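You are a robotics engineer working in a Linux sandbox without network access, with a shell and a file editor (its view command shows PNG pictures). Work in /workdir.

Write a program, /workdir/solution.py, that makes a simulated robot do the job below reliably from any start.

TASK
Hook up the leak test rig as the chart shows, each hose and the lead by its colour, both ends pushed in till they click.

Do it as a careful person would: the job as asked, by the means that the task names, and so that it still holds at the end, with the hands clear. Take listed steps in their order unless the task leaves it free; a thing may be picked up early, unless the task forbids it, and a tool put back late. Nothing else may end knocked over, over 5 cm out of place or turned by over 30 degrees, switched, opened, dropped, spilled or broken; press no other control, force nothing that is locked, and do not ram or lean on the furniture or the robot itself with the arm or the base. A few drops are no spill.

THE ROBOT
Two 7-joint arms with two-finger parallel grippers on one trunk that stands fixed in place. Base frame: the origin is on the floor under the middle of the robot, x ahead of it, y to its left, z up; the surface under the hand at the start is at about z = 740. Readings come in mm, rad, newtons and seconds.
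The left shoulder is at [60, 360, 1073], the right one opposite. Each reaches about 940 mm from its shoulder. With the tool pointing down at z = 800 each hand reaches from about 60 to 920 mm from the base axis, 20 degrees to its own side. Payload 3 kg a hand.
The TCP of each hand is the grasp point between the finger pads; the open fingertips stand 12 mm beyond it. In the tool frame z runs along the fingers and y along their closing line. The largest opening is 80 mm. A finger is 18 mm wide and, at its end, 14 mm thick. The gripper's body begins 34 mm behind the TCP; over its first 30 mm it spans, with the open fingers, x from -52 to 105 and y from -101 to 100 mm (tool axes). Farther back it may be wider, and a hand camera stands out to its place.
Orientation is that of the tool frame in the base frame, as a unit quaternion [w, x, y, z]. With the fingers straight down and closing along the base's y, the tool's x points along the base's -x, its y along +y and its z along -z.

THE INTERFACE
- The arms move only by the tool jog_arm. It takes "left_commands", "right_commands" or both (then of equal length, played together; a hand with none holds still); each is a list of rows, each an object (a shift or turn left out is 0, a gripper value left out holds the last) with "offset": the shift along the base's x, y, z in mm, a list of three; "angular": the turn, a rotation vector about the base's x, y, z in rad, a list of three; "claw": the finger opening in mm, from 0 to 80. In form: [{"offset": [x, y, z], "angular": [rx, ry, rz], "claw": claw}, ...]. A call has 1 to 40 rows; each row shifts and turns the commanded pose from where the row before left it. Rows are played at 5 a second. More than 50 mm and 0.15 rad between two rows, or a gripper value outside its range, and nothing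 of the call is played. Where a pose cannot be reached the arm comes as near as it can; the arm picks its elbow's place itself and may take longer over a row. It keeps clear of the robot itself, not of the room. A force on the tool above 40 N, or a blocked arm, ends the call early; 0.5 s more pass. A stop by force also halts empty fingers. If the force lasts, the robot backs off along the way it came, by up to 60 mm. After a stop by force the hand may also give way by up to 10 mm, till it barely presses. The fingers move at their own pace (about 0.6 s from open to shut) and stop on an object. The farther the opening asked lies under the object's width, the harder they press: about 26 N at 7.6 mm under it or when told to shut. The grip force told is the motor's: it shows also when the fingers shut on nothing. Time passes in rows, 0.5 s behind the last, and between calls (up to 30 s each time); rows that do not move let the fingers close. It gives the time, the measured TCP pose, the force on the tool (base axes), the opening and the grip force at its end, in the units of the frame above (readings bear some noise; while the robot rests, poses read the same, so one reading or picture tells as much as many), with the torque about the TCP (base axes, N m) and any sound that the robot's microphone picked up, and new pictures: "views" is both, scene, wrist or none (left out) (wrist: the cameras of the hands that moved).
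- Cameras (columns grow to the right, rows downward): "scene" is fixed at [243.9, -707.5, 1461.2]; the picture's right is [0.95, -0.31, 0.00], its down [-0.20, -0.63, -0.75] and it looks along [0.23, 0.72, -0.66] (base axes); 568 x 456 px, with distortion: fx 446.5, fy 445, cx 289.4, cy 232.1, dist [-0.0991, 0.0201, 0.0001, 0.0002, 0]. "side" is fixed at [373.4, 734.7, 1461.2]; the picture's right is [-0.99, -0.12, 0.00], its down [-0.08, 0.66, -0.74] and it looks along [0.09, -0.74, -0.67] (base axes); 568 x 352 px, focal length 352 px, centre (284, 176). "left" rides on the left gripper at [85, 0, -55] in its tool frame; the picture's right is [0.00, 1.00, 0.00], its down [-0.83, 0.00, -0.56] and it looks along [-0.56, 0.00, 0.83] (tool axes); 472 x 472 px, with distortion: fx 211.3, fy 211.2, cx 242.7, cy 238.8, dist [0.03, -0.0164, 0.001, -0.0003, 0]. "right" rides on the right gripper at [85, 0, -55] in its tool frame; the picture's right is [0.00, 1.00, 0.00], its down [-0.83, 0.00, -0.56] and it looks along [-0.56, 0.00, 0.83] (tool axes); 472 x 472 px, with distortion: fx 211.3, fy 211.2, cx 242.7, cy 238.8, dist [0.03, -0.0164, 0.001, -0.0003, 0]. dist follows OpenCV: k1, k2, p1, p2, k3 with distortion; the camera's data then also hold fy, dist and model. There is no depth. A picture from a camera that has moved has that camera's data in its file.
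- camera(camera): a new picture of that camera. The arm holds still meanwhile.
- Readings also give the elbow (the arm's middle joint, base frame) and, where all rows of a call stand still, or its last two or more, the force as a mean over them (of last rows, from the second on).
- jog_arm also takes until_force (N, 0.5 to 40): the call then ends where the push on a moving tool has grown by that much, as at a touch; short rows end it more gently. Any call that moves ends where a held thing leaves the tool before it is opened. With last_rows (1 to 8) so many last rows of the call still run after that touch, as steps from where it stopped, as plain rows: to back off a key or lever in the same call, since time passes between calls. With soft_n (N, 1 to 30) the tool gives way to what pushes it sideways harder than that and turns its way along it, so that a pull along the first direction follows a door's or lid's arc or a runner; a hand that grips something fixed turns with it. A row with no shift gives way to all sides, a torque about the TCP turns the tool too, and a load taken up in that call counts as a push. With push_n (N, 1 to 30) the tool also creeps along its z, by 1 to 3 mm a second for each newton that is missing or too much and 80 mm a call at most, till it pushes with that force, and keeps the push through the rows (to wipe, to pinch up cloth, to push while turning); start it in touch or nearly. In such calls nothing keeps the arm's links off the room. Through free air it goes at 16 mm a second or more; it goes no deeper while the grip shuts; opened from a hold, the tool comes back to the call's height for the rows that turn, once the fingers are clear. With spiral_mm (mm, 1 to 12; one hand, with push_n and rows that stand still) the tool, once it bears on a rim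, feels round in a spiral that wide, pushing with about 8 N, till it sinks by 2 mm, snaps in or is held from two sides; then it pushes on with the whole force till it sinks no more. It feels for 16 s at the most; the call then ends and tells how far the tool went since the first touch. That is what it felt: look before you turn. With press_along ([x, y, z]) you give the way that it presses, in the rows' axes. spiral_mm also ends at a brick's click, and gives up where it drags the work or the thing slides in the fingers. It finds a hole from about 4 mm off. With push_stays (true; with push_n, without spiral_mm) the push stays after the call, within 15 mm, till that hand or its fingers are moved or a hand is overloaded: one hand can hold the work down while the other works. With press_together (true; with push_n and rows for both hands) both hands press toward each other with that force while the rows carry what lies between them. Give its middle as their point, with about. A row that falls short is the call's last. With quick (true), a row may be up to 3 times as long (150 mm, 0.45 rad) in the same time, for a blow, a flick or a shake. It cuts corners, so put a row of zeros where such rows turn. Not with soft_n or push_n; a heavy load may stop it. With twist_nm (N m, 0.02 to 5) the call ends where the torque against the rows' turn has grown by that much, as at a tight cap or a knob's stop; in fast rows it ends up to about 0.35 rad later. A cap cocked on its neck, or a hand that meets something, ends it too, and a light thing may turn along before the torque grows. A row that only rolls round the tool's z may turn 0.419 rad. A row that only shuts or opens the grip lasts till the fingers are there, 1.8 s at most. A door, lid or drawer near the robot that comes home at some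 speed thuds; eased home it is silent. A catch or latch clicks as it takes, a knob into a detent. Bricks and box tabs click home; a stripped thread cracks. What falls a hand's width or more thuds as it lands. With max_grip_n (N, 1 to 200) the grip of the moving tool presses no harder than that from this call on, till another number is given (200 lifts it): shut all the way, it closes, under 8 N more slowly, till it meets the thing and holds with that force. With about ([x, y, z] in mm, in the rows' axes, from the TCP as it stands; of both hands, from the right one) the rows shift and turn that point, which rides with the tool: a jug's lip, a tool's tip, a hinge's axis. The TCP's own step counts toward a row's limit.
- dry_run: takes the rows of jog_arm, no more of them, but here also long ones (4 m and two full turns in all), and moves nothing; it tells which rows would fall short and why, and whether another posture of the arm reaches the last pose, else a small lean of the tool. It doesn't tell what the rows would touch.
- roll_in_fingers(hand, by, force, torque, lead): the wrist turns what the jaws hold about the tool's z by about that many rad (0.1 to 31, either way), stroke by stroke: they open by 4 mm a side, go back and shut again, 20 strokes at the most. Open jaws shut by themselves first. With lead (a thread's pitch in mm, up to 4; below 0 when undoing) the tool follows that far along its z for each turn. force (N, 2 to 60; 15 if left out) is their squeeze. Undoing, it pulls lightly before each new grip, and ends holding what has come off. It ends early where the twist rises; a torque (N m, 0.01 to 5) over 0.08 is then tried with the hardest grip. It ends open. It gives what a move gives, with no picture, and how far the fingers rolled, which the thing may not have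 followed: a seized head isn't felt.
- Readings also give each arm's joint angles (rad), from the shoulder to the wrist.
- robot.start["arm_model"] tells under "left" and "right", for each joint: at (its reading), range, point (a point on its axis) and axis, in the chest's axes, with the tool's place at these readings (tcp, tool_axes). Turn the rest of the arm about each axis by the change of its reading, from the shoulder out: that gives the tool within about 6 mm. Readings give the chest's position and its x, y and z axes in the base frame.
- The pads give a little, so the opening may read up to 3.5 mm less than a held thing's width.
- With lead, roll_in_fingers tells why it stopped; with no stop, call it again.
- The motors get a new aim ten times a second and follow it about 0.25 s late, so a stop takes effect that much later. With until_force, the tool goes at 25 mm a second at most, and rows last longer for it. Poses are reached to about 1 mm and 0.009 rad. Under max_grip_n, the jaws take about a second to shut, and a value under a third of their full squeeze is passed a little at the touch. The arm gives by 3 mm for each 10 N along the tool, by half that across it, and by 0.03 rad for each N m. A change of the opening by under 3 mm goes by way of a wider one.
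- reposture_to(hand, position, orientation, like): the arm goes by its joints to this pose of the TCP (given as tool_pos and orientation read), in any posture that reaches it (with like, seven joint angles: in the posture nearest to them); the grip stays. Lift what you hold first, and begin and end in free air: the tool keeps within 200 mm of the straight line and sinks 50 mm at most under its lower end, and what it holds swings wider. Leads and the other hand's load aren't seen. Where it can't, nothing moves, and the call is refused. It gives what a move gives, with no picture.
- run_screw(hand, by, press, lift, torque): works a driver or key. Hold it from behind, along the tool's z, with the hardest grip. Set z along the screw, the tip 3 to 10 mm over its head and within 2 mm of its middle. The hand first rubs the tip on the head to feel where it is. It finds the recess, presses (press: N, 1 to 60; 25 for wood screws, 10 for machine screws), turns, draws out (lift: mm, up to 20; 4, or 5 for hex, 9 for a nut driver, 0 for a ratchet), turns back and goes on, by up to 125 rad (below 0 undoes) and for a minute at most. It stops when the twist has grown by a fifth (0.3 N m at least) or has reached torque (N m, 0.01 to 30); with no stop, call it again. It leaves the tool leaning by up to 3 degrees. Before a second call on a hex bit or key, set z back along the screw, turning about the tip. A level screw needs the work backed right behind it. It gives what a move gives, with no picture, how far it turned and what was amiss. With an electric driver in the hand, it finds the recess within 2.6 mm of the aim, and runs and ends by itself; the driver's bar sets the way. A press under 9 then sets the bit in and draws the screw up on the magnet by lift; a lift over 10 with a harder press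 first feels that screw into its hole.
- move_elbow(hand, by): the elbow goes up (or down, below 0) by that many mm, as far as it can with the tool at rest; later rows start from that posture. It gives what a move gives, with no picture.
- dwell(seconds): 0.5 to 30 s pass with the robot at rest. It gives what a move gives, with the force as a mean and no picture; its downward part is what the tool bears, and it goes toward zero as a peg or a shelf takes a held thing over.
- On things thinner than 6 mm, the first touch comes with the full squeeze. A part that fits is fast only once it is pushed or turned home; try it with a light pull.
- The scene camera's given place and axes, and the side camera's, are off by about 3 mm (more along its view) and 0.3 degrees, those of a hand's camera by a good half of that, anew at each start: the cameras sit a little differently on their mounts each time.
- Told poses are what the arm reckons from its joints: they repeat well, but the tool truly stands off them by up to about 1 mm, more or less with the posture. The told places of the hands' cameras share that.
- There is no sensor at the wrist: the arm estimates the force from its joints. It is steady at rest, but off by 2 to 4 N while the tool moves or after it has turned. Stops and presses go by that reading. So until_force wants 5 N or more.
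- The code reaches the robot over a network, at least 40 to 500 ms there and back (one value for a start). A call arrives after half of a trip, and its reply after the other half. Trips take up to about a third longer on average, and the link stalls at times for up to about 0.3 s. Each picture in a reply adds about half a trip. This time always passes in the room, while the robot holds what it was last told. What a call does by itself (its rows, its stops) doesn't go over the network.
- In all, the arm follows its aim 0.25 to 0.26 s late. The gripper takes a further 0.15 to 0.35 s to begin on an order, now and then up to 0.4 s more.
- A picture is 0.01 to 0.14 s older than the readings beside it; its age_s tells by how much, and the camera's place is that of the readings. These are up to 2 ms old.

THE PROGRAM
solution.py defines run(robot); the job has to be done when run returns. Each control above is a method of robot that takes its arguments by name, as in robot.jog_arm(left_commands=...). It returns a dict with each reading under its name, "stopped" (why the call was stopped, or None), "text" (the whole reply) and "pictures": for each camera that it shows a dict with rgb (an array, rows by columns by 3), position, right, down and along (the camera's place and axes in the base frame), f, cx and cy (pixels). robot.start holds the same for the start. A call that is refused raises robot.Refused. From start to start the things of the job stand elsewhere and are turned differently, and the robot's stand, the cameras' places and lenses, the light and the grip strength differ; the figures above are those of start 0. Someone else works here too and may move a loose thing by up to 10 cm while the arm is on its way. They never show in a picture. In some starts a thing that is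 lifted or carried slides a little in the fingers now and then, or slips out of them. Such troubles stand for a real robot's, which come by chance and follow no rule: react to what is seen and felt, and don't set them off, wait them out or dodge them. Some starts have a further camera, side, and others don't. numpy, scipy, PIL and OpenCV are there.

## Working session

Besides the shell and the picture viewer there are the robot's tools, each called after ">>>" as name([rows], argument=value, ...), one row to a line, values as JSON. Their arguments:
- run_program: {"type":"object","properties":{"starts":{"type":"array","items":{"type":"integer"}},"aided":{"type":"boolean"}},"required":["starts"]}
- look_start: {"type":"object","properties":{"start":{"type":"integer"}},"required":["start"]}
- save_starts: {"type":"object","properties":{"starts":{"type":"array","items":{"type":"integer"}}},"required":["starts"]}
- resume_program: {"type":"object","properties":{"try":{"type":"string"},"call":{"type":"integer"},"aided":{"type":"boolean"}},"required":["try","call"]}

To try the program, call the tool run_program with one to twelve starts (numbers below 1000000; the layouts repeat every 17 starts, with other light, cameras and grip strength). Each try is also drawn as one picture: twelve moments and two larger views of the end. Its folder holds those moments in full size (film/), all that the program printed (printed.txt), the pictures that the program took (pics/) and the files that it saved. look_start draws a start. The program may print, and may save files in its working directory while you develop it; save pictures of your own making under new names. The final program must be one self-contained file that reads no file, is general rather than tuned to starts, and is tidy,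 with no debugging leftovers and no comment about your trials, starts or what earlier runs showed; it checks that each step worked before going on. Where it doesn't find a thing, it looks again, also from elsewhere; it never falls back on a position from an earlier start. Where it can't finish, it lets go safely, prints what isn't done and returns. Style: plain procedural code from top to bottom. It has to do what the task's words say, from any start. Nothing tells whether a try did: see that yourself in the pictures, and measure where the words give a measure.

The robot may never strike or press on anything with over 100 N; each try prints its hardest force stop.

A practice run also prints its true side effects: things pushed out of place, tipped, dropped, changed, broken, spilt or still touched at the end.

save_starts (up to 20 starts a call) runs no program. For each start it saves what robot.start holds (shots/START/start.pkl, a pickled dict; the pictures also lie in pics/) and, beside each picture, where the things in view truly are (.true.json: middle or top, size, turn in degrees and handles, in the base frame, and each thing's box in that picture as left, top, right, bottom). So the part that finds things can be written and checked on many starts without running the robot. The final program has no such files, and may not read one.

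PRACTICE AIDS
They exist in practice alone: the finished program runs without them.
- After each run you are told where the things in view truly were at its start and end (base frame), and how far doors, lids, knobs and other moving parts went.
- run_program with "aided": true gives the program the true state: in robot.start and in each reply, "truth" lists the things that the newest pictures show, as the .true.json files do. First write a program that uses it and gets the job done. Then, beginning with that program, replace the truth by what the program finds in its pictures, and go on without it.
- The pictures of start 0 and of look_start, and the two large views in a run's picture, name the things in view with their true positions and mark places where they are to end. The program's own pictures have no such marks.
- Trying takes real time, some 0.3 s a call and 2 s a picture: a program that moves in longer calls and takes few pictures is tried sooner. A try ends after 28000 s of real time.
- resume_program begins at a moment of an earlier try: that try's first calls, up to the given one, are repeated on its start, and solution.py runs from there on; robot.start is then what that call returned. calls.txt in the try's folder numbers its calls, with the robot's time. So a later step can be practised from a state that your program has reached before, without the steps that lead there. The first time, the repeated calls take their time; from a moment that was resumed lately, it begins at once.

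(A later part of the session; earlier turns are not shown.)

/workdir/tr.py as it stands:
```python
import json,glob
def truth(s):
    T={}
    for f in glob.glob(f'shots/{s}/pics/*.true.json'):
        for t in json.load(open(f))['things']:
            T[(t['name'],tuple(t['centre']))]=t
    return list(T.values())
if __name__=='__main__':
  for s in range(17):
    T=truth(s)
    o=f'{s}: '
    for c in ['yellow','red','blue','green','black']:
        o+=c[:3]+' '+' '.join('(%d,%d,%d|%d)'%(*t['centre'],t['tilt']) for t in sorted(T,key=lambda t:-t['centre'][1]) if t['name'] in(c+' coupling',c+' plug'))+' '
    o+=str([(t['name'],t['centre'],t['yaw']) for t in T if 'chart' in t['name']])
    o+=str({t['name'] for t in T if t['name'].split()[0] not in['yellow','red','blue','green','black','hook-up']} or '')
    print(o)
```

```bash
cd /workdir && cat src/p3_*.py src/p4_*.py
```

```text
# ---------------------------------------------------------------- the rig and its chart

def port_score(picture, centres):
    """How much the picture looks like a port (hole, brass disc, dark rim, panel) at each centre."""
    rings = np.array([(0.0, 1, 0.0, 0.0), (2.0, 4, 0.1, 0.1), (6.3, 12, 0.75, 1.0),
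                      (10.3, 12, 0.3, 0.2), (14.5, 12, 1.0, 0.0)])
    counts = rings[:, 1].astype(int)
    radius, _, light, brass = np.repeat(rings, counts, 0).T
    angles = np.concatenate([2 * np.pi * (np.arange(count) + 0.5) / count for count in counts])
    offsets = np.stack([0 * radius, radius * np.cos(angles), radius * np.sin(angles)], -1)
    log = np.log(picture.rgb + 12)
    features = np.dstack([log.mean(2), log[..., :2].mean(2) - log[..., 2], open_view(picture)])
    values = sample(features, project(picture, centres[..., None, :] + offsets))
    score = 0
    for channel, pattern in enumerate((light, brass)):
        seen = values[..., channel] - values[..., channel].mean(-1, keepdims=True)
        pattern = (pattern - pattern.mean()) / np.linalg.norm(pattern - pattern.mean())
        score = score + seen @ pattern / np.sqrt((seen * seen).sum(-1) + 0.04 ** 2 * len(pattern)) / 2
    return score * (values[..., 2].min(-1) > 0.5)


def best_port(picture, near, along, reach):
    """The best place for a port in a plane through a point, within reach of it, and its score."""
    for steps in (np.arange(-reach, reach + 0.1, 1.0), np.arange(-1, 1.1, 0.2)):
        centres = near + grid(steps, steps).reshape(-1, 2) @ along
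        score = port_score(picture, centres)
        near = centres[score.argmax()]
    return near, score.max()


def row_of_ports(pictures):
    """The ports that show in one straight row, from left to right."""
    centres = grid(np.arange(400, 900, 2.5), np.arange(-650, 650, 2.5), [PORT_HEIGHT])[:, :, 0]
    score = np.max([[port_score(picture, part) for part in np.split(centres, 8)] for picture in pictures], 0)
    score = np.concatenate(score)
    found = tuple(peaks(score, 15, 0.35)[:40].T)
    places, weights = centres[found], score[found]
    best = np.zeros(len(places), bool)
    for first in places:
        for second in places:
            if second[1] - first[1] > 200:
                inside = np.abs((places - first)[:, :2] @ unit(heading_of(second - first) + 90)) < 9
                if weights[inside].sum() > weights[best].sum():
                    best = inside
    places = places[best][:PORTS]
    return places[np.argsort(-places[:, 1])]


def measure_ports(pictures, ports):
    """The ports' places from all pictures that show them well, and the slope of their row."""
    sums, weights, rise, run = np.zeros_like(ports), np.zeros(len(ports)), 0.0, 0.0
    for picture in pictures:
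        places, scores = map(np.array, zip(*[best_port(picture, port, np.eye(3)[:2], 7) for port in ports]))
        weight = np.maximum(scores, 0) ** 6 / np.linalg.norm(places - picture.place, axis=1) ** 4 + 1e-20
        sums, weights = sums + weight[:, None] * places, weights + weight
        if (scores > 0.6).any():
            spread = places[scores > 0.6] - places[scores > 0.6].mean(0)
            rise, run = rise + spread[:, 0] @ spread[:, 1], run + spread[:, 1] @ spread[:, 1]
    return sums / weights[:, None], rise / max(run, 1.0)


def set_frame(job, ports, slope):
    """Put the rig's frame on the row of ports, and note the room that the rig takes up."""
    turn = Rotation.from_euler("z", -np.arctan(slope)).as_matrix()
    along = (ports - ports.mean(0)) @ turn[:, 1]
    origin = ports.mean(0) + turn[:, 1] * (along[0] + along[-1]) / 2 - (0, 0, PORT_HEIGHT)
    job.ports = (ports - origin) @ turn * (0, 1, 0) + (0, 0, PORT_HEIGHT)
    job.origin, job.axes = job.origin + job.axes @ origin, job.axes @ turn
    job.aim = {hand: ((tcp - origin) @ turn, turn.T @ axes) for hand, (tcp, axes) in job.aim.items()}
    y = job.ports[:, 1]
    job.boxes = [((0, y[0] - 39, 0), (80, y[0] + 39, 82)),              # tank: block
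                 ((10, y[0] - 30, 0), (70, y[0] + 30, 148)),            # tank: dome
                 ((26, y[0] - 18, 0), (60, y[0] + 18, 157)),            # tank: top
                 ((0, y[1] - 39, 0), (80, y[1] + 39, 140)),             # regulator
                 ((0, y[6] - 30, 0), (140, y[2] + 30, 137)),            # meter
                 ((-2, y[9] - 36, 0), (120, y[7] + 36, 100)),           # chamber
                 ((80, y[9] - 40, 0), (450, y[0] + 40, 200)),           # chart: foot
                 ((160, y[9] - 40, 0), (450, y[0] + 40, 370)),          # chart: top
                 ((260, -1500, 250), (450, 1500, 1000))]                # bins and wall


def find_rig(job):
    """Find the row of ports, looking again from elsewhere till all of them show."""
    pictures, ports = [], []
    for x, y, z in ((400, 200, 260), (380, 130, 220), (430, 280, 240)):
        for hand in HANDS:
            travel(job, hand, (x, SIDE[hand] * y, z, 180, -15), claw=80)
            pictures.append(take_picture(job, hand))
        ports = row_of_ports(pictures)
        if len(ports) == PORTS:
            break
    else:
        raise Trouble("the ports were not found")
    set_frame(job, *measure_ports(pictures, ports))


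def wiring_in(picture):
    """The colours of the chart's ten lines from left to right, as most scans across them give them."""
    votes = Counter()
    across = np.arange(480, -480, -1.5)
    for slope in np.arange(-0.3, 0.31, 0.03):
        points = grid([250.0], across, np.arange(60, 360, 2.0))[0].transpose(1, 0, 2)
        points[..., 2] += slope * across
        tints = tints_at(picture, points, slice(len(COLOURS)))
        for scan in np.where(tints.max(-1) > 0.4, tints.argmax(-1), -1):
            runs = [(colour, len(list(run))) for colour, run in groupby(scan)]
            lines = [COLOURS[colour] if length < 12 else None for colour, length in runs if colour >= 0 and length > 1]
            for first in range(len(lines) - PORTS + 1):
                if all(lines[first:first + PORTS].count(colour) == 2 for colour in COLOURS):
                    votes[tuple(lines[first:first + PORTS])] += 1
    (best, most), (_, next_most) = (votes.most_common(2) + [(None, 0)] * 2)[:2]
    return best if most >= 5 and most > 2 * next_most else None


def read_chart(job):
    """Note each colour's inner and outer port, and the side to which its hose belongs."""
    for x, y, z in ((-20, 0, 340), (20, 90, 330), (20, -90, 330), (-70, 0, 330)):
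        travel(job, "left", (x, y, z, 180, -45))
        wiring = wiring_in(find_tints(take_picture(job, "left"), 41))
        if wiring:
            break
    else:
        raise Trouble("the chart could not be read")
    for colour in COLOURS:
        inner, outer = sorted((port for port in range(PORTS) if wiring[port] == colour),
                              key=lambda port: abs(job.ports[port, 1]))
        job.hoses[colour] = SimpleNamespace(colour=colour, ports=(inner, outer), side=np.sign(inner - outer),
                                            ends=[], line=None, pulls=[], misses=[])


# ---------------------------------------------------------------- finding the hoses

def coupling_score(picture, colour, poses):
    """How much the picture looks like a coupling of a colour at each pose (x, y, z, heading of the pin)."""
    own, brass = COLOURS.index(colour), COLOURS.index("yellow")
    parts = [(own, 1.0, grid(np.linspace(-12, 12, 7), (-6, -2, 2, 6))),          # body
             (own, -0.5, grid(np.linspace(-12, 12, 4), (-13.5, 13.5))),           # beside it
             (own, -0.3, grid((17.5,), (-8, -6, 6, 8))),                          # before it
             (own, -0.3, grid((-17.5,), (-7, -3, 3, 7))),                         # ferrule
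             (brass, 0.3, grid((18, 21, 23), (-1, 1))),                           # pin
             (own, 0.25, grid((-28, -32, -36, -40), (0,))),                       # hose
             (own, -0.25, grid((35, 39, 43), (0,)))]                              # beyond the pin
    offsets = [offsets.reshape(-1, 2) for _, _, offsets in parts]
    weights = np.concatenate([np.tile(np.eye(2)[int(channel != own)] * weight / len(part), (len(part), 1))
                              for (channel, weight, _), part in zip(parts, offsets)])
    tints = tints_at(picture, beside(poses, np.vstack(offsets)), [own, brass])
    return (tints * weights).sum((-1, -2))


def beside(poses, offsets):
    """The points that lie so far ahead and to the left of each pose (x, y, z, heading, ...)."""
    poses = np.asarray(poses, float)[..., None, :]
    flat = poses[..., :2] + offsets[:, :1] * unit(poses[..., 3]) + offsets[:, 1:] * unit(poses[..., 3] + 90)
    return np.concatenate([flat, np.broadcast_to(poses[..., 2:3], flat[..., :1].shape)], -1)


def fit_coupling(picture, colour, near, reach, swing):
    """The coupling's best pose within reach mm and swing degrees of a pose, and its score."""
    for shifts, turns in ((np.arange(-reach, reach + 0.1, 2), np.arange(-swing, swing + 0.1, 10)),
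                          (np.arange(-3, 3.1, 0.5), np.arange(-10, 11, 2))):
        poses = near + grid(shifts, shifts, [0], turns).reshape(-1, 4)
        score = coupling_score(picture, colour, poses)
        near = poses[score.argmax()]
    near = np.average(poses, 0, np.exp((score - score.max()) / 0.02))
    return np.array([*near[:3], wrap(near[3])]), score.max()


def nearest_view(pictures, points):
    """For each point, the number of the nearest picture that has it in open view."""
    return np.argmin([np.linalg.norm(points - picture.place, axis=-1) + 5000 * (1 - tints_at(picture, points, -1))
                      for picture in pictures], 0)


def find_bench(job, pictures):
    """The bench's front, left and right edges: the first sharp and lasting steps in colour."""
    def edge(points, way):
        picture = pictures[np.bincount(nearest_view(pictures, points[len(points) // 2])).argmax()]
        level = np.percentile(np.log(sample(picture.rgb, project(picture, points)) + 5), 70, 1)
        level = ndimage.median_filter(level, (31, 1), mode="nearest")
        steps = np.flatnonzero(np.abs(level[6:] - level[:-6]).max(1) > 0.2)
        return points[steps[0] + 4 if len(steps) else -1, 0, way]

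    front = edge(grid(np.arange(-60, -450, -1.0), np.arange(-150, 150, 5), [0])[:, :, 0], 0)
    left, right = (edge(grid(np.arange(front + 30, -40, 4), side * np.arange(400, 800.0), [0])[:, :, 0]
                        .transpose(1, 0, 2), 1) for side in (1, -1))
    job.bench = SimpleNamespace(front=front, left=left, right=right)


def bench_map(job, pictures):
    """The bench seen from above: each cell's place, and its share of each colour."""
    cells = grid(np.arange(job.bench.front + 3, 160, CELL), np.arange(job.bench.right + 3, job.bench.left - 3, CELL),
                 [4.0])[:, :, 0]
    view = nearest_view(pictures, cells)
    tints = np.zeros((*cells.shape[:2], len(COLOURS)), np.float32)
    for number, picture in enumerate(pictures):
        tints[view == number] = tints_at(picture, cells[view == number], slice(len(COLOURS)))
    tints[(cells[..., 0] > 6) & (np.abs(cells[..., 1]) < job.ports[0, 1] + 130)] = 0
    return cells, tints


def loose_couplings(pictures, cells, tint, colour, count, plugs):
    """The poses of up to count couplings of a colour that lie on the bench."""
    blobs = cv2.GaussianBlur(cv2.erode(tint, np.ones((4, 4))), (0, 0), 2.5)
    fits = []
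    for cell in peaks(blobs, 9, 0.15)[:7]:
        near = np.array([*cells[tuple(cell)][:2], RADIUS + 1, 0])
        if all(np.linalg.norm(near[:2] - plug) > 35 for plug in plugs):
            fits.append(fit_coupling(pictures[nearest_view(pictures, near[None, :3])[0]], colour, near, 6, 175))
    found = []
    for pose, score in sorted(fits, key=lambda fit: -fit[1]):
        if score > SURE and all(np.linalg.norm(pose[:2] - other[:2]) > 17 for other in found):
            found.append(pose)
    return found[:count]


def trace_hose(cells, tint, start, end=None):
    """The way along a colour from one place to another, or else to where the colour ends."""
    number = np.arange(tint.size).reshape(tint.shape)
    cost = 1 + 30 * (1 - np.minimum(cv2.GaussianBlur(tint, (0, 0), 0.8) / 0.55, 1)) ** 2 + 2 * (1 - tint)
    pairs = [(number[1:], number[:-1], 1), (number[:, 1:], number[:, :-1], 1),
             (number[1:, 1:], number[:-1, :-1], 1.41), (number[1:, :-1], number[:-1, 1:], 1.41)]
    first, second = (np.concatenate([pair[k].ravel() for pair in pairs]) for k in (0, 1))
    length = np.concatenate([np.full(pair[0].size, pair[2] * CELL / 2) for pair in pairs])
    graph = coo_matrix((length * (cost.flat[first] + cost.flat[second]), (first, second)), (tint.size, tint.size))
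    places = cells[..., :2].reshape(-1, 2)
    total, before = dijkstra(graph, False, np.linalg.norm(places - start, axis=1).argmin(), True)
    if end is None:
        way = [np.argmax(total * (total < 5 * HOSE) * (tint.ravel() > 0.6))]
    else:
        way = [np.linalg.norm(places - end, axis=1).argmin()]
    while before[way[-1]] >= 0:
        way.append(before[way[-1]])
    smooth = ndimage.gaussian_filter1d(places[way[::-1]], 2.5, axis=0, mode="nearest")
    return np.vstack([start, smooth, places[way[0]]])


def resample(points):
    """Points one link apart along a line."""
    along = np.concatenate([[0], np.cumsum(np.linalg.norm(np.diff(points, axis=0), axis=1))])
    marks = np.linspace(0, along[-1], max(int(round(along[-1] / LINK)), 2) + 1)
    return np.stack([np.interp(marks, along, points[:, k]) for k in (0, 1)], 1)


def seen_on_bench(pictures, point):
    """Where on the bench map a point above the bench shows."""
    place = pictures[nearest_view(pictures, point[None])[0]].place
    return (place + (point - place) * (place[2] - 4) / (place[2] - point[2]))[:2]


def find_hose(job, hose, pictures, cells, tint):
    """Note a hose's loose couplings and its line from end to end. Tells whether all of it was seen.

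    End 0 is for the inner port and end 1 for the outer one. An end is None if it is plugged in or not seen.
    """
    plugged = [port in job.plugged for port in hose.ports]
    plugs = [job.ports[port] for port in hose.ports if port in job.plugged]
    loose = loose_couplings(pictures, cells, tint, hose.colour, 2 - len(plugs),
                            [seen_on_bench(pictures, plug - (BODY / 2, 0, 0)) for plug in plugs])
    loose.sort(key=lambda pose: hose.side * pose[1])
    tails = [pose[:2] for pose in loose] + [seen_on_bench(pictures, plug - (BODY + FERRULE, 0, 0)) for plug in plugs]
    hose.ends, hose.line = [None, None], None
    if not tails:
        return False
    way = hose.line = resample(trace_hose(cells, tint, *tails))
    for pose, stub in zip(loose, (way[:5], way[:-6:-1])):
        if unit(pose[3]) @ (stub[-1] - stub[0]) > 0:
            pose[3] = wrap(pose[3] + 180)
    hose.ends = (loose + [None, None])[:2]
    starts_at_outer_end = plugged[0] == bool(loose) if any(plugged) else hose.side * (way[0, 1] - way[-1, 1]) > 0
    if starts_at_outer_end and len(loose) < 2 and not all(plugged):
        hose.ends, hose.line = hose.ends[::-1], hose.line[::-1]
    return len(tails) == 2


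def look_pose(hand, y=410.0, x=-134.0):
    """A pose from which a hand looks down on the bench; as given, the one where it waits while idle."""
    return np.array([x, y * SIDE[hand], HIGH, 180, 4])


def go_to_look(job, hand, *place):
    pose = look_pose(hand, *place)
    if np.abs(where(job, hand, 180) - pose).max() > 5:
        take_posture(job, hand, pose)
    if job.reading[hand + "_finger_gap"] < 70:
        set_fingers(job, hand, 80)


def survey(job, hand):
    """Find all hoses anew, looking again from elsewhere if an end does not show. The given hand moves first."""
    other = HANDS[hand == "left"]
    for middle, outer, x in ((0, 410, -134), (90, 330, -100), (-70, 480, -150)):
        pictures = []
        for looker, y in ((hand, middle), (hand, outer), (other, outer)):
            go_to_look(job, looker, y, x)
            pictures.append(find_tints(take_picture(job, looker), 51))
        if job.bench is None:
            find_bench(job, pictures)
        check_plugs(job, pictures)
        cells, tints = bench_map(job, pictures)
        if all([find_hose(job, job.hoses[colour], pictures, cells, tints[..., k]) for k, colour in enumerate(COLOURS)]):
            break
    for looker in HANDS:
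        go_to_look(job, looker)


def check_plugs(job, pictures):
    """Strike off the ports whose couplings no longer sit in them."""
    for hose in job.hoses.values():
        for port in job.plugged & set(hose.ports):
            seat = np.array([-BODY / 2, *job.ports[port, 1:], 0])
            pose, score = fit_coupling(pictures[nearest_view(pictures, seat[None, :3])[0]], hose.colour, seat, 14, 0)
            if score < 0.35:
                job.plugged.discard(port)
```

```bash
cd /workdir && cat src/p5_*.py
```

```text
# ---------------------------------------------------------------- planning

def hand_points():
    """Points on the outside of a hand, in the tool's frame."""
    ring = unit(np.arange(0, 360, 22.5))
    return np.vstack([box_points((-9, 9), (-28, 28), (12, -10), 28),                     # fingertips
                      box_points((-28, 28), (-101, 101), (-34, -100), 24),               # body
                      box_points((-52, -40), (-22, 22), (-46, -82), 24),                 # connector
                      [(x, y, z) for x, z in ((75, -64), (95, -51), (111, -70), (93, -84)) for y in (-21, 0, 21)],
                      np.insert(60 * ring, 2, -100, 1), np.insert(85 * ring, 2, -135, 1)])


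HAND_POINTS = hand_points()


def hand_room(job, poses, plugs=()):
    """The least distance between the rig and a hand at each pose."""
    poses = np.asarray(poses, float)
    points = poses[..., None, :3] + HAND_POINTS @ np.swapaxes(tool_axes(poses), -1, -2)
    return distance_to_rig(job, points, plugs).min(-1)


def touch_height(lean):
    """The TCP's height when the fingertips touch the bench."""
    return 12 * np.cos(np.radians(lean)) + 9 * np.abs(np.sin(np.radians(lean)))


def at_height(pose, z):
    return np.array([pose[0], pose[1], z, pose[3], pose[4]])


def clutter(job, hose, index, span):
    """Discs (x, y, radius) that cover the hoses and couplings, but for a span of points round an index on one hose."""
    discs = [np.array([(1e4, 1e4, 0.0)])]
    for other in job.hoses.values():
        if other.line is None:
            continue
        kept = (np.abs(np.arange(len(other.line)) - index) > span) | (other is not hose)
        discs.append(np.insert(other.line[kept], 2, 4.0, 1))
        for pose, counts in zip(other.ends, kept[[0, -1]]):
            if pose is not None and counts:
                along = np.array([-7, 0, 7, 19, 26])
                discs.append(np.column_stack([pose[:2] + along[:, None] * unit(pose[3]), (9, 9, 9, 4, 4)]))
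    return np.vstack(discs)


def room_in(discs, poses, behind, ahead, aside):
    """The least distance between the discs and a patch of bench around each pose."""
    poses = np.asarray(poses, float)[..., None, :]
    offset = discs[:, :2] - poses[..., :2]
    along, across = ((offset * unit(poses[..., 3] + turn)).sum(-1) for turn in (0, 90))
    beyond = np.maximum(-behind - along, along - ahead), np.abs(across) - np.asarray(aside)[..., None]
    outside = np.hypot(*np.maximum(beyond, 0)) + np.minimum(np.maximum(*beyond), 0)
    return (outside - discs[:, 2]).min(-1)


def grasp_of(couplings, lean):
    """The poses in which the hand takes couplings (x, y, z, heading) to plug them in."""
    place = couplings[..., :2] - GRIP_BACK * unit(couplings[..., 3])
    return np.stack(np.broadcast_arrays(place[..., 0], place[..., 1], touch_height(lean), couplings[..., 3], lean), -1)


def grasp_room(job, hose, end, grasps):
    """How far other things lie from the fingers at each grasp, and from the coupling that they take."""
    discs = clutter(job, hose, end * (len(hose.line) - 1), 8)
    return np.minimum(room_in(discs, grasps, 13, 14, 27), room_in(discs, grasps, 28, 30, 4))


def seated_poses(job, port):
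    """The hand's poses with a coupling home in a port, at up to two leans that let the camera clear the device."""
    poses = np.array([(-BODY / 2 - GRIP_BACK, job.ports[port, 1], touch_height(lean) + PORT_HEIGHT - RADIUS + 1, 0, lean)
                      for lean in (35, 20, 39)])
    room = hand_room(SimpleNamespace(**{**vars(job), "plugged": set()}), poses)
    return poses[room >= min(4, room.max())][:2]


def missed_at(hose, kind, place):
    """Whether a kind of hold has failed more than once at this place of a hose."""
    return sum(missed == kind and np.linalg.norm(spot[:2] - place[:2]) < 15 for missed, spot in hose.misses) > 1


def plan_carry(job, port, coupling):
    """How an arm takes a coupling and carries it before a port, or None if neither can."""
    for seated, upright in product(seated_poses(job, port), (15, 0, 30)):
        grasp = grasp_of(coupling, seated[4])
        if hand_room(job, grasp) < 7 or coupling[0] < job.bench.front + 8:
            continue
        lifted, before = at_height(grasp, CARRY) - (0, 0, 0, 0, upright * (grasp[0] < -115)), np.array([STAND_OFF, *seated[1:]])
        over = at_height(before, CARRY) - (4, 0, 0, 0, upright)
        detours = [[np.array([min(x, lifted[0]), *lifted[1:]]),
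                    np.array([x, (lifted[1] + over[1]) / 2, CARRY, grasp[3] / 3, over[4]])] for x in (-135, -200)]
        carries = [[lifted, *detour, over, before] for detour in ([], *detours)]
        for carry in [carry for carry in carries if hand_room(job, between([grasp, *carry], 15, 8)).min() > 6][:1]:
            arm = choose_arm(job, [grasp, *carry, seated + (6, 0, 0, 0, 0)])
            if arm:
                return SimpleNamespace(pose=grasp, carry=carry, **vars(arm))
    return None


def spot_of(port, coupling):
    """A key for roughly how a coupling lies."""
    return port, *np.round(coupling[[0, 1, 3]] / (24, 50, 25))


def can_carry(job, port, coupling):
    """Whether a coupling that lies about so can be carried to a port."""
    spot = spot_of(port, coupling)
    if spot not in job.spots:
        job.spots[spot] = plan_carry(job, port, coupling) is not None
    return job.spots[spot]


def plan_plug(job, hose, end):
    """A plan to plug in an end of a hose, or None if its coupling cannot be taken where it lies."""
    coupling = hose.ends[end]
    if coupling is None or missed_at(hose, "plug", coupling) or grasp_room(job, hose, end, grasp_of(coupling, 35)) < 1:
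        return None
    carry = plan_carry(job, hose.ports[end], coupling)
    job.spots[spot_of(hose.ports[end], coupling)] = carry is not None
    return carry and SimpleNamespace(kind="plug", hose=hose, end=end, anchor=coupling, gap=26, **vars(carry))


def holds_at(job, hose, index):
    """The ways to get hold of a hose at a point: by the coupling, pinched, or raked from behind."""
    line, holds = hose.line, []

    def add(kind, anchor, place, turn, lean, gap, cost):
        pose = np.array([*place, touch_height(lean), wrap(turn), lean])
        if anchor[0] < job.bench.front + 8 or missed_at(hose, kind, anchor):
            return
        room, free = hand_room(job, pose), room_in(discs, pose, 11, 11, gap / 2 + 14)
        if room > (4 if kind == "rake" else 7) and free > 1:
            holds.append(SimpleNamespace(kind=kind, hose=hose, index=index, anchor=anchor, pose=pose, gap=gap,
                                         cost=cost + 2 * max(9 - free, 0) + max(15 - room, 0)))

    if index in (0, len(line) - 1):
        discs, coupling = clutter(job, hose, index, 7), hose.ends[index > 0]
        for skew, flip, lean in product((0, 25, -25), (0, 180), (0, 35)) if coupling is not None else ():
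            turn = coupling[3] + skew + flip
            add("coupling", coupling, coupling[:2] - lean / 12 * unit(turn), turn, lean, 26 + abs(skew) / 2,
                abs(skew) / 2 + lean / 10)
    else:
        discs = clutter(job, hose, index, 4)
        anchor = np.array([*line[index], 3, heading_of(line[index - 2] - line[index + 2])])
        for skew, flip in product((0, 20, -20, 40, -40), (0, 180)):
            add("pinch", anchor, line[index], anchor[3] + skew + flip, 0, 16 + abs(skew) / 2.2, 20 + abs(skew) / 2)
        if line[index, 0] > -110 and abs(unit(anchor[3])[0]) < 0.6:
            for turn, lean, behind in ((180, -24, 12), (0, 35, 10), (0, 43, 9)):
                add("rake", anchor, (line[index - 2:index + 3, 0].max() + behind, line[index, 1]), turn, lean, 0, 45)
    return holds


def holds_for(job, hose, first):
    """The best hold that an arm can reach on each stretch of a hose from a first point on, not close to a plugged end."""
    margins = [17 if port in job.plugged else 5 for port in hose.ports]
    inner = np.arange(margins[0], len(hose.line) - margins[1], 2)
    for stretch in [[0], [len(hose.line) - 1], *np.split(inner, range(3, len(inner), 3))]:
        holds = [hold for index in stretch if index >= first for hold in holds_at(job, hose, index)]
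        holds.sort(key=lambda hold: hold.cost)
        for hold in holds[:4] + holds[4::4]:
            if choose_arm(job, [hold.pose, hold.pose + (0, 0, 10, 0, 0)]):
                hold.cost += 25 * sum(abs(hold.index - index) < 8 for index in hose.pulls[-4:])
                yield hold
                break


def moves_for(job, hold):
    """Some moves (x, y, turn) worth weighing for a hold."""
    hose, (x, y) = hold.hose, hold.anchor[:2]
    if hold.kind == "rake":
        return grid(np.arange(-125, -170, -10) - x, [0.0], [0.0]).reshape(-1, 3)
    moves = job.random.uniform((job.bench.front + 38 - x, -170, -70), (-60 - x, 170, 70), (500, 3))
    if hold.index > len(hose.line) / 2 and hose.ports[0] not in job.plugged:
        moves[::2, 1] += 300 * hose.side
    for port, length in zip(hose.ports, (hold.index, len(hose.line) - hold.index)):
        if port in job.plugged:
            plug = job.ports[port, :2] - (BODY + FERRULE, 0)
            slack = max(LINK * length - 80, np.linalg.norm(hold.anchor[:2] - plug))
            moves = moves[np.linalg.norm(hold.anchor[:2] + moves[:, :2] - plug, axis=1) <= slack]
    drops = hold.pose + np.insert(moves, [2, 3], 0, 1)
    reach = np.min([out_of_reach(job, hand, drops) + out_of_reach(job, hand, hold.pose) for hand in HANDS], 0)
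    return moves[(np.hypot(moves[:, 0], moves[:, 1]) > 20) & (reach < 10)]


def share_of(moves, share):
    """So much of moves (x, y, turn) as is done at a share of the way: the hose leaves the devices early."""
    early = np.where(moves[..., 0] < 0, min(1, 3 * share), share)
    return np.stack([moves[..., 0] * early, moves[..., 1] * share, moves[..., 2] * share], -1)


def chain_of(line):
    """The joints of the chain of rods that stands for a hose, as complex numbers."""
    return np.interp(np.linspace(0, len(line) - 1, RODS + 1), np.arange(len(line)), line @ (1, 1j))


def dragged(job, hold, moves):
    """Where a hose comes to lie for each move of a hold, taking it for a springy chain that rubs on the bench."""
    hose, start = hold.hose, chain_of(hold.hose.line)
    lengths, angles = np.abs(np.diff(start)), np.unwrap(np.angle(np.diff(start)))
    middle, at = hose.line[hold.index] @ (1, 1j), hold.index * RODS / (len(hose.line) - 1)
    held = [round(at)] if hold.kind == "rake" else min(int(at), RODS - 1) + np.arange(2)
    tied = 5.0 * np.isin(np.arange(RODS + 1), [ends for port, ends in zip(hose.ports, ((0, 1), (RODS - 1, RODS)))
                                               if port in job.plugged])
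    weight = np.r_[4, np.ones(RODS - 1), 4]
    lifted = 1 if hold.kind == "rake" else np.clip(np.abs(np.arange(RODS + 1) - at) / 1.5 - 0.5, 0.02, 1)
    stiffness, bend = 300 if hose.colour == "black" else 900, np.diff(np.eye(RODS + 2)[2:], axis=0)
    before_joint, damped = np.tri(RODS + 1, RODS, -1), stiffness * bend.T @ bend + np.diag([0, 0] + [1000] * RODS)
    state = np.tile(np.r_[start[0].real, start[0].imag, angles], (len(moves), 1))
    chains = np.tile(start, (len(moves), 1))
    for share in np.arange(1, 12) / 9:
        before, goal, firm, rub = chains, np.where(tied > 0, start, chains), tied.copy(), weight
        if share <= 1:
            x, y, turn = share_of(moves, share).T[..., None]
            goal[:, held] = middle + x + 1j * y + (start[held] - middle) * np.exp(1j * np.radians(turn))
            firm[held], rub = 50, weight * lifted
        for least_slip in (10, 1):
            swings = 1j * before_joint * (lengths * np.exp(1j * state[:, 2:]))[:, None]
            jacobian = np.concatenate([np.broadcast_to([1, 1j], (len(moves), RODS + 1, 2)), swings], 2)
            pull = jacobian.conj().transpose(0, 2, 1) * (firm + rub / (np.abs(chains - before) + least_slip))[:, None]
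            spring = stiffness * (state @ bend.T - 0.3 * np.diff(angles)) @ bend
            state = state + np.linalg.solve((pull @ jacobian).real + damped,
                                            (pull @ (goal - chains)[..., None]).real - spring[..., None])[..., 0]
            chains = state[:, :1] + 1j * state[:, 1:2] + (lengths * np.exp(1j * state[:, 2:])) @ before_joint.T
    return chains


def couplings_of(chains, end):
    """The poses of the couplings at one end of chains."""
    tip, inner = (chains[:, -1], chains[:, -2]) if end else (chains[:, 0], chains[:, 1])
    return np.column_stack([tip.real, tip.imag, np.full(len(tip), RADIUS + 1), np.degrees(np.angle(tip - inner))])


def loose_ends(job, hose):
    return [end for end, port in enumerate(hose.ports) if port not in job.plugged]


def waiting_hoses(job):
    """The hoses whose inner ends are still to be plugged in, from the outermost port inward."""
    return sorted((hose for hose in job.hoses.values() if hose.ports[0] not in job.plugged),
                  key=lambda hose: -abs(job.ports[hose.ports[0], 1]))


def room_to_take(job, hose, end, chains):
    """The hand's room at an end of each chain, once the inner ends that come before it are plugged in."""
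    ports = [other.ports[0] for other in waiting_hoses(job)]
    earlier = ports[:ports.index(hose.ports[end])] if hose.ports[end] in ports else []
    return hand_room(job, grasp_of(couplings_of(chains, end), seated_poses(job, hose.ports[end])[0][4]), earlier)


def astray_by(job, hose, chains):
    """How far each chain reaches past its inner port toward the other side's hoses."""
    return (hose.side * (job.ports[hose.ports[0], 1] - chains.imag)).max(1)


def end_cost(job, hose, end, chains):
    """How badly an end of each chain lies for being taken and plugged in."""
    seated = seated_poses(job, hose.ports[end])[0]
    grasps = grasp_of(couplings_of(chains, end), seated[4])
    hands = [hand for hand in HANDS if out_of_reach(job, hand, seated) < 5] or HANDS
    reach = [out_of_reach(job, hand, grasps, 35) + out_of_reach(job, hand, grasps + (0, 0, 80, 0, 0)) for hand in hands]
    return (3 * np.clip(18 - room_to_take(job, hose, end, chains), 0, 90)
            + 4 * np.clip(14 - grasp_room(job, hose, end, grasps), 0, 20) + np.min(reach, 0)
            + 0.1 * np.abs(grasps[:, 0] + 175) + 0.5 * np.maximum(np.abs(grasps[:, 3]) - 100, 0)
            + 0.15 * np.abs(grasps[:, 1] - seated[1] - hose.side * (20, 110)[end]))


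def short_by(job, hose, chains):
    """How far the outer end of each chain is from being drawn out to the hose's own side."""
    parking = np.clip(job.ports[hose.ports[0], 1] + hose.side * HOSE, job.bench.right + 100, job.bench.left - 100)
    return np.maximum(hose.side * (parking - chains[:, -1].imag), 0)


def shape_cost(job, hose, chains):
    """How bent each chain is, how near to the bench's edges, and how much it is in the way of the other hoses."""
    x, y, bench = chains.real, chains.imag, job.bench
    rods = np.diff(chains)
    points = np.concatenate([chains, chains[:, :-1] + rods / 3, chains[:, 1:] - rods / 3], 1)
    cost = (4 * np.maximum(bench.front + 35 - x, 0).max(1)
            + 4 * np.maximum(np.maximum(bench.right + 50 - y, y - bench.left + 50), 0).max(1)
            + 2 * np.maximum(x + 10, 0).max(1) + 40 * (np.angle(rods[:, 1:] / rods[:, :-1]) ** 2).sum(1))
    for other in job.hoses.values():
        if other is not hose and other.line is not None:
            cost += 2 * (np.abs(chains[..., None] - other.line[::2] @ (1, 1j)).min(2) < 30).sum(1)
            cost += sum(2 * np.clip(38 - np.abs(points - coupling[:2] @ (1, 1j)).min(1), 0, 18)
                        for coupling in other.ends if coupling is not None)
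    return cost


def hiding_cost(job, hose, chains):
    """How close each chain, and most of all its outer part, lies to the devices, where the hand cannot get at it."""
    depth = np.maximum(chains.real + 135, 0) * (np.abs(chains.imag) < job.ports[0, 1] + 140)
    return 2 * depth[:, -4:].min(1) + 2 * depth[:, RODS // 2:].min(1) + 2 * depth.mean(1) + shape_cost(job, hose, chains) / 2


def lying_cost(job, hose, chains):
    """How badly each chain leaves a hose for being plugged in."""
    ends, cost = loose_ends(job, hose), shape_cost(job, hose, chains)
    if 0 in ends:
        cost += np.maximum(astray_by(job, hose, chains) - 10, 0)
    if len(ends) == 2:
        cost += 0.5 * short_by(job, hose, chains)
    return cost + sum(weight * end_cost(job, hose, end, chains) for weight, end in zip((1, 0.25), ends))


def pull_options(job, hose, end, rate, first):
    """Ways to move a hose, best first, each with its cost and the pose in which it leaves the coupling at an end."""
    options = {}
    for hold in holds_for(job, hose, first):
        moves = moves_for(job, hold)
        if not len(moves):
            continue
        chains = dragged(job, hold, moves)
        landing = room_in(clutter(job, hose, 0, np.inf), hold.pose + np.insert(moves, [2, 3], 0, 1), 11, 11, 27)
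        doubt = 0.04 + 0.008 * min(hold.index, len(hose.line) - hold.index)
        costs = (rate(job, hose, chains) + doubt * np.hypot(moves[:, 0], moves[:, 1]) + 0.1 * np.abs(moves[:, 2])
                 + 2 * np.clip(5 - landing, 0, 15))
        for cost, change, coupling in zip(costs, moves, couplings_of(chains, end)):
            key = hold.index, spot_of(end, coupling)
            if key not in options or cost < options[key].cost:
                options[key] = SimpleNamespace(cost=cost, hold=hold, change=change, coupling=coupling)
    return sorted(options.values(), key=lambda option: option.cost + option.hold.cost)


def plan_pull(job, hose, gain, rate=lying_cost, first=0):
    """A plan to move a hose, held from a first point on, so that it rates better by a gain. None if there is none.

    Moves after which the next end can be carried to its port are preferred.
    """
    end = int(hose.ports[0] in job.plugged)
    port, options = hose.ports[end], pull_options(job, hose, end, rate, first)
    enough, hopeful = rate(job, hose, chain_of(hose.line)[None])[0] - gain, []
    if hose.ends[end] is not None and rate is lying_cost and not first:
        stuck = missed_at(hose, "plug", hose.ends[end]) or not can_carry(job, port, hose.ends[end])
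        hopeful = [option for option in options if job.spots.get(spot_of(port, option.coupling), True)
                   and option.cost < min(enough + 100 * stuck, options[0].cost + 70)]
    for option in join((option for option in hopeful[:30] if can_carry(job, port, option.coupling)),
                       [option for option in options if option.cost < enough][:20]):
        hold, lift = option.hold, 0 if option.hold.kind == "rake" else 32
        carry = [hold.pose + np.insert(share_of(option.change, share), [2, 3], (lift, 0)) for share in (0, 1 / 3, 1)]
        path = [hold.pose, *carry, at_height(carry[-1], hold.pose[2])]
        arm = hand_room(job, between(path, 15, 8)).min() > 4 and choose_arm(job, path)
        if arm:
            return SimpleNamespace(**vars(hold), **vars(arm), carry=carry)
    return None


def plans_to_clear(job, hose):
    """The steps to try for drawing a hose out to its own side, with room for the hand at its inner end."""
    chain, patience, outer_part = chain_of(hose.line)[None], 15 * len(hose.pulls), len(hose.line) - 14
    short = loose_ends(job, hose) == [0, 1] and short_by(job, hose, chain) > 90 + patience
    astray = astray_by(job, hose, chain) > 60 + patience
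    if (short or astray) and sum(index >= outer_part for index in hose.pulls) < 2:
        yield plan_pull(job, hose, 40, first=outer_part)
        yield plan_pull(job, hose, 30, hiding_cost)
    if short or astray or room_to_take(job, hose, 0, chain) < 8:
        yield plan_pull(job, hose, 25)


def plans_for(job):
    """The steps to try, the most urgent first; None stands for one that cannot be planned.

    First the hoses are drawn apart and away from the devices, so that none will have to be threaded round another.
    Then the inner ends are plugged in from the outermost port inward, and last the outer ends from the innermost out.
    """
    hoses = [hose for hose in job.hoses.values() if hose.line is not None]
    waiting = [hose for hose in waiting_hoses(job) if hose.line is not None]
    for hose in sorted(waiting, key=lambda hose: hose.line[:, 0].mean()):
        if len(hose.pulls) < 8:
            yield from plans_to_clear(job, hose)
    outer = sorted((hose for hose in hoses if loose_ends(job, hose) == [1]), key=lambda hose: abs(job.ports[hose.ports[1], 1]))
    for hose in waiting + outer:
        end = loose_ends(job, hose)[0]
        yield plan_plug(job, hose, end)
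        if len(hose.pulls) < 12:
            yield plan_pull(job, hose, 15)
            for other in hoses:
                if other is not hose and np.linalg.norm(other.line - hose.line[-end], axis=1).min() < 40:
                    yield plan_pull(job, other, 15)
    for hose in sorted(waiting + outer, key=lambda hose: len(hose.pulls)):
        yield plan_pull(job, hose, 15, hiding_cost)
        yield plan_pull(job, hose, -60)
    for hose in sorted(hoses, key=lambda hose: len(hose.pulls)):
        yield plan_pull(job, hose, 0)


def next_plan(job):
    return next(filter(None, plans_for(job)), None)
```

```bash
cd /workdir && cat src/p6_*.py src/dev.py build.py lib.py
```

```text
# ---------------------------------------------------------------- handling

def fit_hose(picture, colour, near):
    """The hose's best pose beside a pose (x, y, z, heading), and its score."""
    shifts = grid(np.arange(-10, 10.1, 0.5), np.arange(-15, 16, 5)).reshape(-1, 2)
    poses = near + np.column_stack([shifts[:, :1] * unit(near[3] + 90), 0 * shifts[:, 0], shifts[:, 1]])
    patch = grid(np.linspace(-12, 12, 9), (-1.5, 0, 1.5, -7, 7)).reshape(-1, 2)
    weights = np.where(np.abs(patch[:, 1]) < 2, 1 / 27, -0.3 / 18)
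    score = tints_at(picture, beside(poses, patch), COLOURS.index(colour)) @ weights - 0.01 * np.abs(shifts[:, 0])
    return np.average(poses, 0, np.exp((score - score.max()) / 0.02)), score.max()


def aim_closely(job, plan):
    """Look at the place from just above it, and give the pose in which to take hold."""
    picture = find_tints(take_picture(job, plan.hand), 85)
    if plan.kind in ("plug", "coupling"):
        seen, score = fit_coupling(picture, plan.hose.colour, plan.anchor, 10, 10)
    else:
        seen, score = fit_hose(picture, plan.hose.colour, plan.anchor)
    if score < (SURE if plan.kind in ("plug", "coupling") else 0.4):
        raise Trouble(f"the {plan.hose.colour} hose is not where it was seen")
    pose = plan.pose + np.array([*(seen - plan.anchor)[:2], 0, 0, 0])
    turned = pose + (0, 0, 0, np.clip(wrap(seen[3] - plan.anchor[3]), -8, 8), 0)
    if plan.kind != "rake" and hand_room(job, turned) > 6:
        return turned
    if hand_room(job, pose) < 2:
        raise Trouble("there is no room for the hand")
    return pose


def feel_down(job, hand, pose):
    """Lower the fingertips till they touch. Gives how far above the bench that was."""
    for _ in range(2):
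        move(job, hand, at_height(pose, touch_height(pose[4]) - 6), step=4, until_force=6)
        height = where(job, hand)[2] - touch_height(pose[4])
        if height < 3.5:
            break
    return height


def holds_thing(job, plan):
    """Whether the fingers' gap fits what the plan takes hold of."""
    low, high = (11, 18) if plan.kind in ("plug", "coupling") else (0.6, 7.5)
    return plan.kind == "rake" or low < job.reading[plan.hand + "_finger_gap"] < high


def take_hold(job, plan):
    """Bring the hand down to a hose and take hold of it. Gives the pose in which it did."""
    hand, other = plan.hand, HANDS[plan.hand == "left"]
    top, *above, close, _ = plan.down
    poses = np.array([*plan.down, plan.pose, *plan.carry, *plan.up])
    if (SIDE[other] * np.vstack([poses[:, :3], wrists_of(poses)])[:, 1]).max() > 140:
        take_posture(job, other, look_pose(other, 640))
    job.failed[hand].append(plan.angles)
    take_posture(job, hand, top, plan.angles)
    check_reach(job, hand, [*above, close, plan.pose, *plan.carry])
    travel(job, hand, *above, close)
    job.failed[hand].pop()
    pose = aim_closely(job, plan)
    set_fingers(job, hand, plan.gap)
    travel(job, hand, at_height(pose, close[2]), *([at_height(pose, pose[2] + 25)] if close[2] < 100 else []), step=20)
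    if feel_down(job, hand, pose) > 3.5:
        raise Trouble("the fingers do not get down to the bench")
    pose[2] = where(job, hand)[2] + 1
    move(job, hand, pose)
    if plan.kind != "rake":
        set_fingers(job, hand, 0)
    if not holds_thing(job, plan):
        raise Trouble(f"the fingers did not get the {plan.hose.colour} hose alone")
    return pose


def pull(job, plan):
    """Move a hose as planned and lay it down."""
    plan.hose.pulls.append(plan.index)
    pose = take_hold(job, plan)
    height = pose[2] + plan.carry[0][2] - plan.pose[2]
    travel(job, plan.hand, *(at_height(way, height) for way in (pose, *plan.carry[1:])),
           step=12 if plan.kind == "rake" else 22, turn=6)
    if plan.kind != "rake":
        if move(job, plan.hand, at_height(plan.carry[-1], pose[2] + 1.5), step=4, until_force=7):
            move(job, plan.hand, where(job, plan.hand) + (0, 0, 2, 0, 0))
        set_fingers(job, plan.hand, plan.gap + 4)
    travel(job, plan.hand, *plan.up)


def look_at_grip(job, plan, pose):
    """Before a port, see how the coupling sits in the fingers. Gives the hand's pose with the coupling home."""
    picture = find_tints(take_picture(job, plan.hand), 101)
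    held, score = fit_coupling(picture, plan.hose.colour, np.array([pose[0] + GRIP_BACK, pose[1], PORT_HEIGHT, 0]), 10, 0)
    ahead = held[0] - pose[0]
    if score < SURE or not holds_thing(job, plan) or not 1 < ahead < 18:
        raise Trouble(f"the {plan.hose.colour} coupling does not sit right in the fingers")
    return np.array([-BODY / 2 - ahead, *pose[1:]])


def push_home(job, plan, home):
    """Push the held coupling into its port: straight, else feeling for the hole, else rocking it."""
    hand, inward = plan.hand, job.axes[:, 0].tolist()
    pin = np.array([PIN[plan.hose.colour], 0, 0, 0, 0])
    for rise in (0, -3, 3):
        aim = home + (0, 0, rise, 0, 0)
        travel(job, hand, aim - pin - (8, 0, 0, 0, 0), step=10)
        job.heard = ""
        move(job, hand, aim + (8, 0, 0, 0, 0), step=2, until_force=16)
        if "snap" not in job.heard:
            jog(job, hand, [{"offset": [0, 0, 0]}] * 5, push_n=16, spiral_mm=6, press_along=inward)
        for rock in (0.015, -0.015, -0.015, 0.015):
            if "snap" in job.heard or where(job, hand)[0] < home[0] - pin[0] + 2 or not holds_thing(job, plan):
                break
            jog(job, hand, [{"angular": (rock * job.axes[:, 1]).tolist()}] * 5, push_n=14, press_along=inward,
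                about=(job.axes @ (-home[0], 0, PORT_HEIGHT - home[2])).tolist())
        if "snap" in job.heard and where(job, hand)[0] > home[0] - 7:
            return
        if not holds_thing(job, plan):
            break
        move(job, hand, where(job, hand) - pin - (6, 0, 0, 0, 0), step=5)
    raise Trouble(f"the {plan.hose.colour} coupling did not click home")


def plug(job, plan):
    """Take a coupling and push it into its port till it clicks."""
    grasp = take_hold(job, plan)
    before = at_height(plan.carry[-1], grasp[2] + PORT_HEIGHT - RADIUS)
    travel(job, plan.hand, *plan.carry[:-1], before, step=22, turn=6)
    push_home(job, plan, look_at_grip(job, plan, before))
    job.plugged.add(plan.hose.ports[plan.end])
    set_fingers(job, plan.hand, 28)
    travel(job, plan.hand, *plan.up, step=25)


def let_go(job, hand):
    """After trouble: lay down on the bench whatever a hand holds, and raise the hand."""
    job.aim[hand] = measured_pose(job, hand)
    pose = where(job, hand)
    if pose[2] > HIGH - 30:
        return
    if 0.6 < job.reading[hand + "_finger_gap"] < 22 and job.reading[hand + "_finger_force"] > 5:
        if pose[2] > 30:
            move(job, hand, np.array([min(pose[0], -170), *pose[1:]]), step=12)
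            feel_down(job, hand, where(job, hand))
        set_fingers(job, hand, 28)
    pose = where(job, hand)
    back = pose - (12, 0, 0, 0, 0) if hand_room(job, pose) < 8 else pose
    way = best_ways_up(job, hand, np.array([job.reading[hand + "_joint angles"]]), pose)[0][0]
    move(job, hand, back + (0, 0, 12, 0, 0), *([at_height(back, HIGH)] if way is None else way), step=25)


# ---------------------------------------------------------------- the job

def hook_up(job):
    """Look, plan and act till every port is plugged, or nothing more can be done."""
    find_rig(job)
    go_to_look(job, "right")
    read_chart(job)
    hand, idle = "left", 0
    for _ in range(70):
        survey(job, hand)
        if len(job.plugged) == PORTS or idle > 2:
            return
        plan = next_plan(job)
        idle = 0 if plan else idle + 1
        if plan is None:
            for hose in job.hoses.values():
                hose.misses.clear()
            continue
        hand = plan.hand
        try:
            (plug if plan.kind == "plug" else pull)(job, plan)
        except Trouble as trouble:
            print("Looking again:", trouble)
            plan.hose.misses.append((plan.kind, plan.anchor))
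            let_go(job, hand)


def run(robot):
    job = SimpleNamespace(robot=robot, reading=robot.start, origin=np.array([0, 0, BENCH_HEIGHT]), axes=np.eye(3),
                          ports=np.zeros((0, 3)), boxes=[], bench=None, hoses={}, plugged=set(), heard="",
                          spots={}, failed={hand: [] for hand in HANDS}, random=np.random.default_rng(0))
    job.aim = {hand: measured_pose(job, hand) for hand in HANDS}
    try:
        hook_up(job)
    except (Trouble, robot.Refused) as trouble:
        print("Stopped:", trouble)
        for hand in HANDS:
            let_go(job, hand)
    missing = [f"the {hose.colour} hose's {('inner', 'outer')[end]} end"
               for hose in job.hoses.values() for end in (0, 1) if hose.ports[end] not in job.plugged]
    if missing or not job.hoses:
        print("Not plugged in:", ", ".join(missing) or "all hoses")
    else:
        print("All ten ends have clicked home as the chart shows.")


# ======== dev hooks
import pickle,copy,time
LOG=[];TXT=open('log.txt','w');LIMIT=%LIMIT%
def say(*a):
    print(*a,file=TXT);TXT.flush()
def r1(x): return np.round(np.asarray(x,float),1).tolist()
def hook(name,after):
    f=globals()[name]
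    def g(*a,**k):
        r=f(*a,**k);after(r,*a,**k);return r
    globals()[name]=g
PICS=[]
def keep(p,job,hand):
    q=copy.copy(p);q.rgb=cv2.imencode('.png',p.rgb.astype(np.uint8))[1];PICS.append(q)
hook('take_picture',keep)
def state(job):
    return dict(hoses=copy.deepcopy(job.hoses),plugged=set(job.plugged),origin=job.origin,axes=job.axes,ports=job.ports,boxes=job.boxes,bench=job.bench,t=job.reading['t'],npic=len(PICS))
def planned(p,job):
    LOG.append(dict(state(job),plan=copy.deepcopy(p)))
    pickle.dump((LOG,PICS),open('log.pkl','wb'))
    say('#%d t=%.0f'%(len(LOG)-1,job.reading['t']),None if p is None else f'{p.hose.colour} {p.kind}{p.end if p.kind=="plug" else p.index} {p.hand} {np.round(p.pose).astype(int).tolist()} -> {np.round(p.carry[-1]).astype(int).tolist()} cpu={time.process_time():.0f} merit={p.merit:.2f}')
    if len(LOG)>LIMIT: raise Trouble('limit')
hook('next_plan',planned)
hook('aim_closely',lambda r,job,p:say('  aim',r1(r-p.pose)))
hook('feel_down',lambda r,job,h,p:say('  touch',r1(r),r1(job.reading[h+'_force'])))
hook('take_hold',lambda r,job,p:say('  gap',job.reading[p.hand+'_finger_gap']))
hook('look_at_grip',lambda r,job,p,b:say('  home',r1(r),'from',r1(b)))
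hook('push_home',lambda r,job,p,h:say('  seated',r1(where(job,p.hand)-h),r1(job.reading[p.hand+'_force'])))
hook('fit_coupling',lambda r,pic,c,near,reach,swing:(reach==10 or reach==14 and r[1]<0.7) and say('  fit',c,reach,r1(r[0]-near),round(r[1],2)))
hook('fit_hose',lambda r,pic,c,near:say('  fithose',c,r1(r[0]-near),round(r[1],2)))
def jogged(r,job,hand,rows,**o):
    if 'push_n' in o or (r and 'until_force' not in o) or o.get('until_force',0)>10 or job.reading.get('heard'):
        say('  jog',{k:v for k,v in o.items() if k in('until_force','spiral_mm','push_n')},'at',r1(where(job,hand)),'F',r1(job.reading[hand+'_force']),job.reading.get('heard'),(r or '')[:90])
hook('jog',jogged)
hook('find_hose',lambda r,job,h,*a:r or say('  unseen',h.colour))
_print=print
def print(*a,**k):
    _print(*a,**k)
    if 'file' not in k: say('!!',*a)
_hook_up=hook_up
def hook_up(job):
    try: _hook_up(job)
    finally:
        LOG.append(dict(state(job),plan=None));pickle.dump((LOG,PICS),open('log.pkl','wb'))
        print('steps',len(LOG)-1,'origin',r1(job.origin),[r1((job.origin+job.axes@p)[1]) for p in job.ports])
import glob,sys
s=''.join(open(f).read() for f in sorted(glob.glob('src/p[0-9]*.py')))
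if len(sys.argv)>1: s+=open('src/dev.py').read().replace('%LIMIT%',sys.argv[1])
compile(s,'x','exec');open('solution.py','w').write(s)
# dev: load the program parts into one namespace
import glob,pickle,sys
src=''.join(open(f).read() for f in sorted(glob.glob('/workdir/src/p[0-9]*.py')))
exec(compile(src,'prog','exec'),globals())
from show import sheet
from tr import truth
from PIL import Image
```

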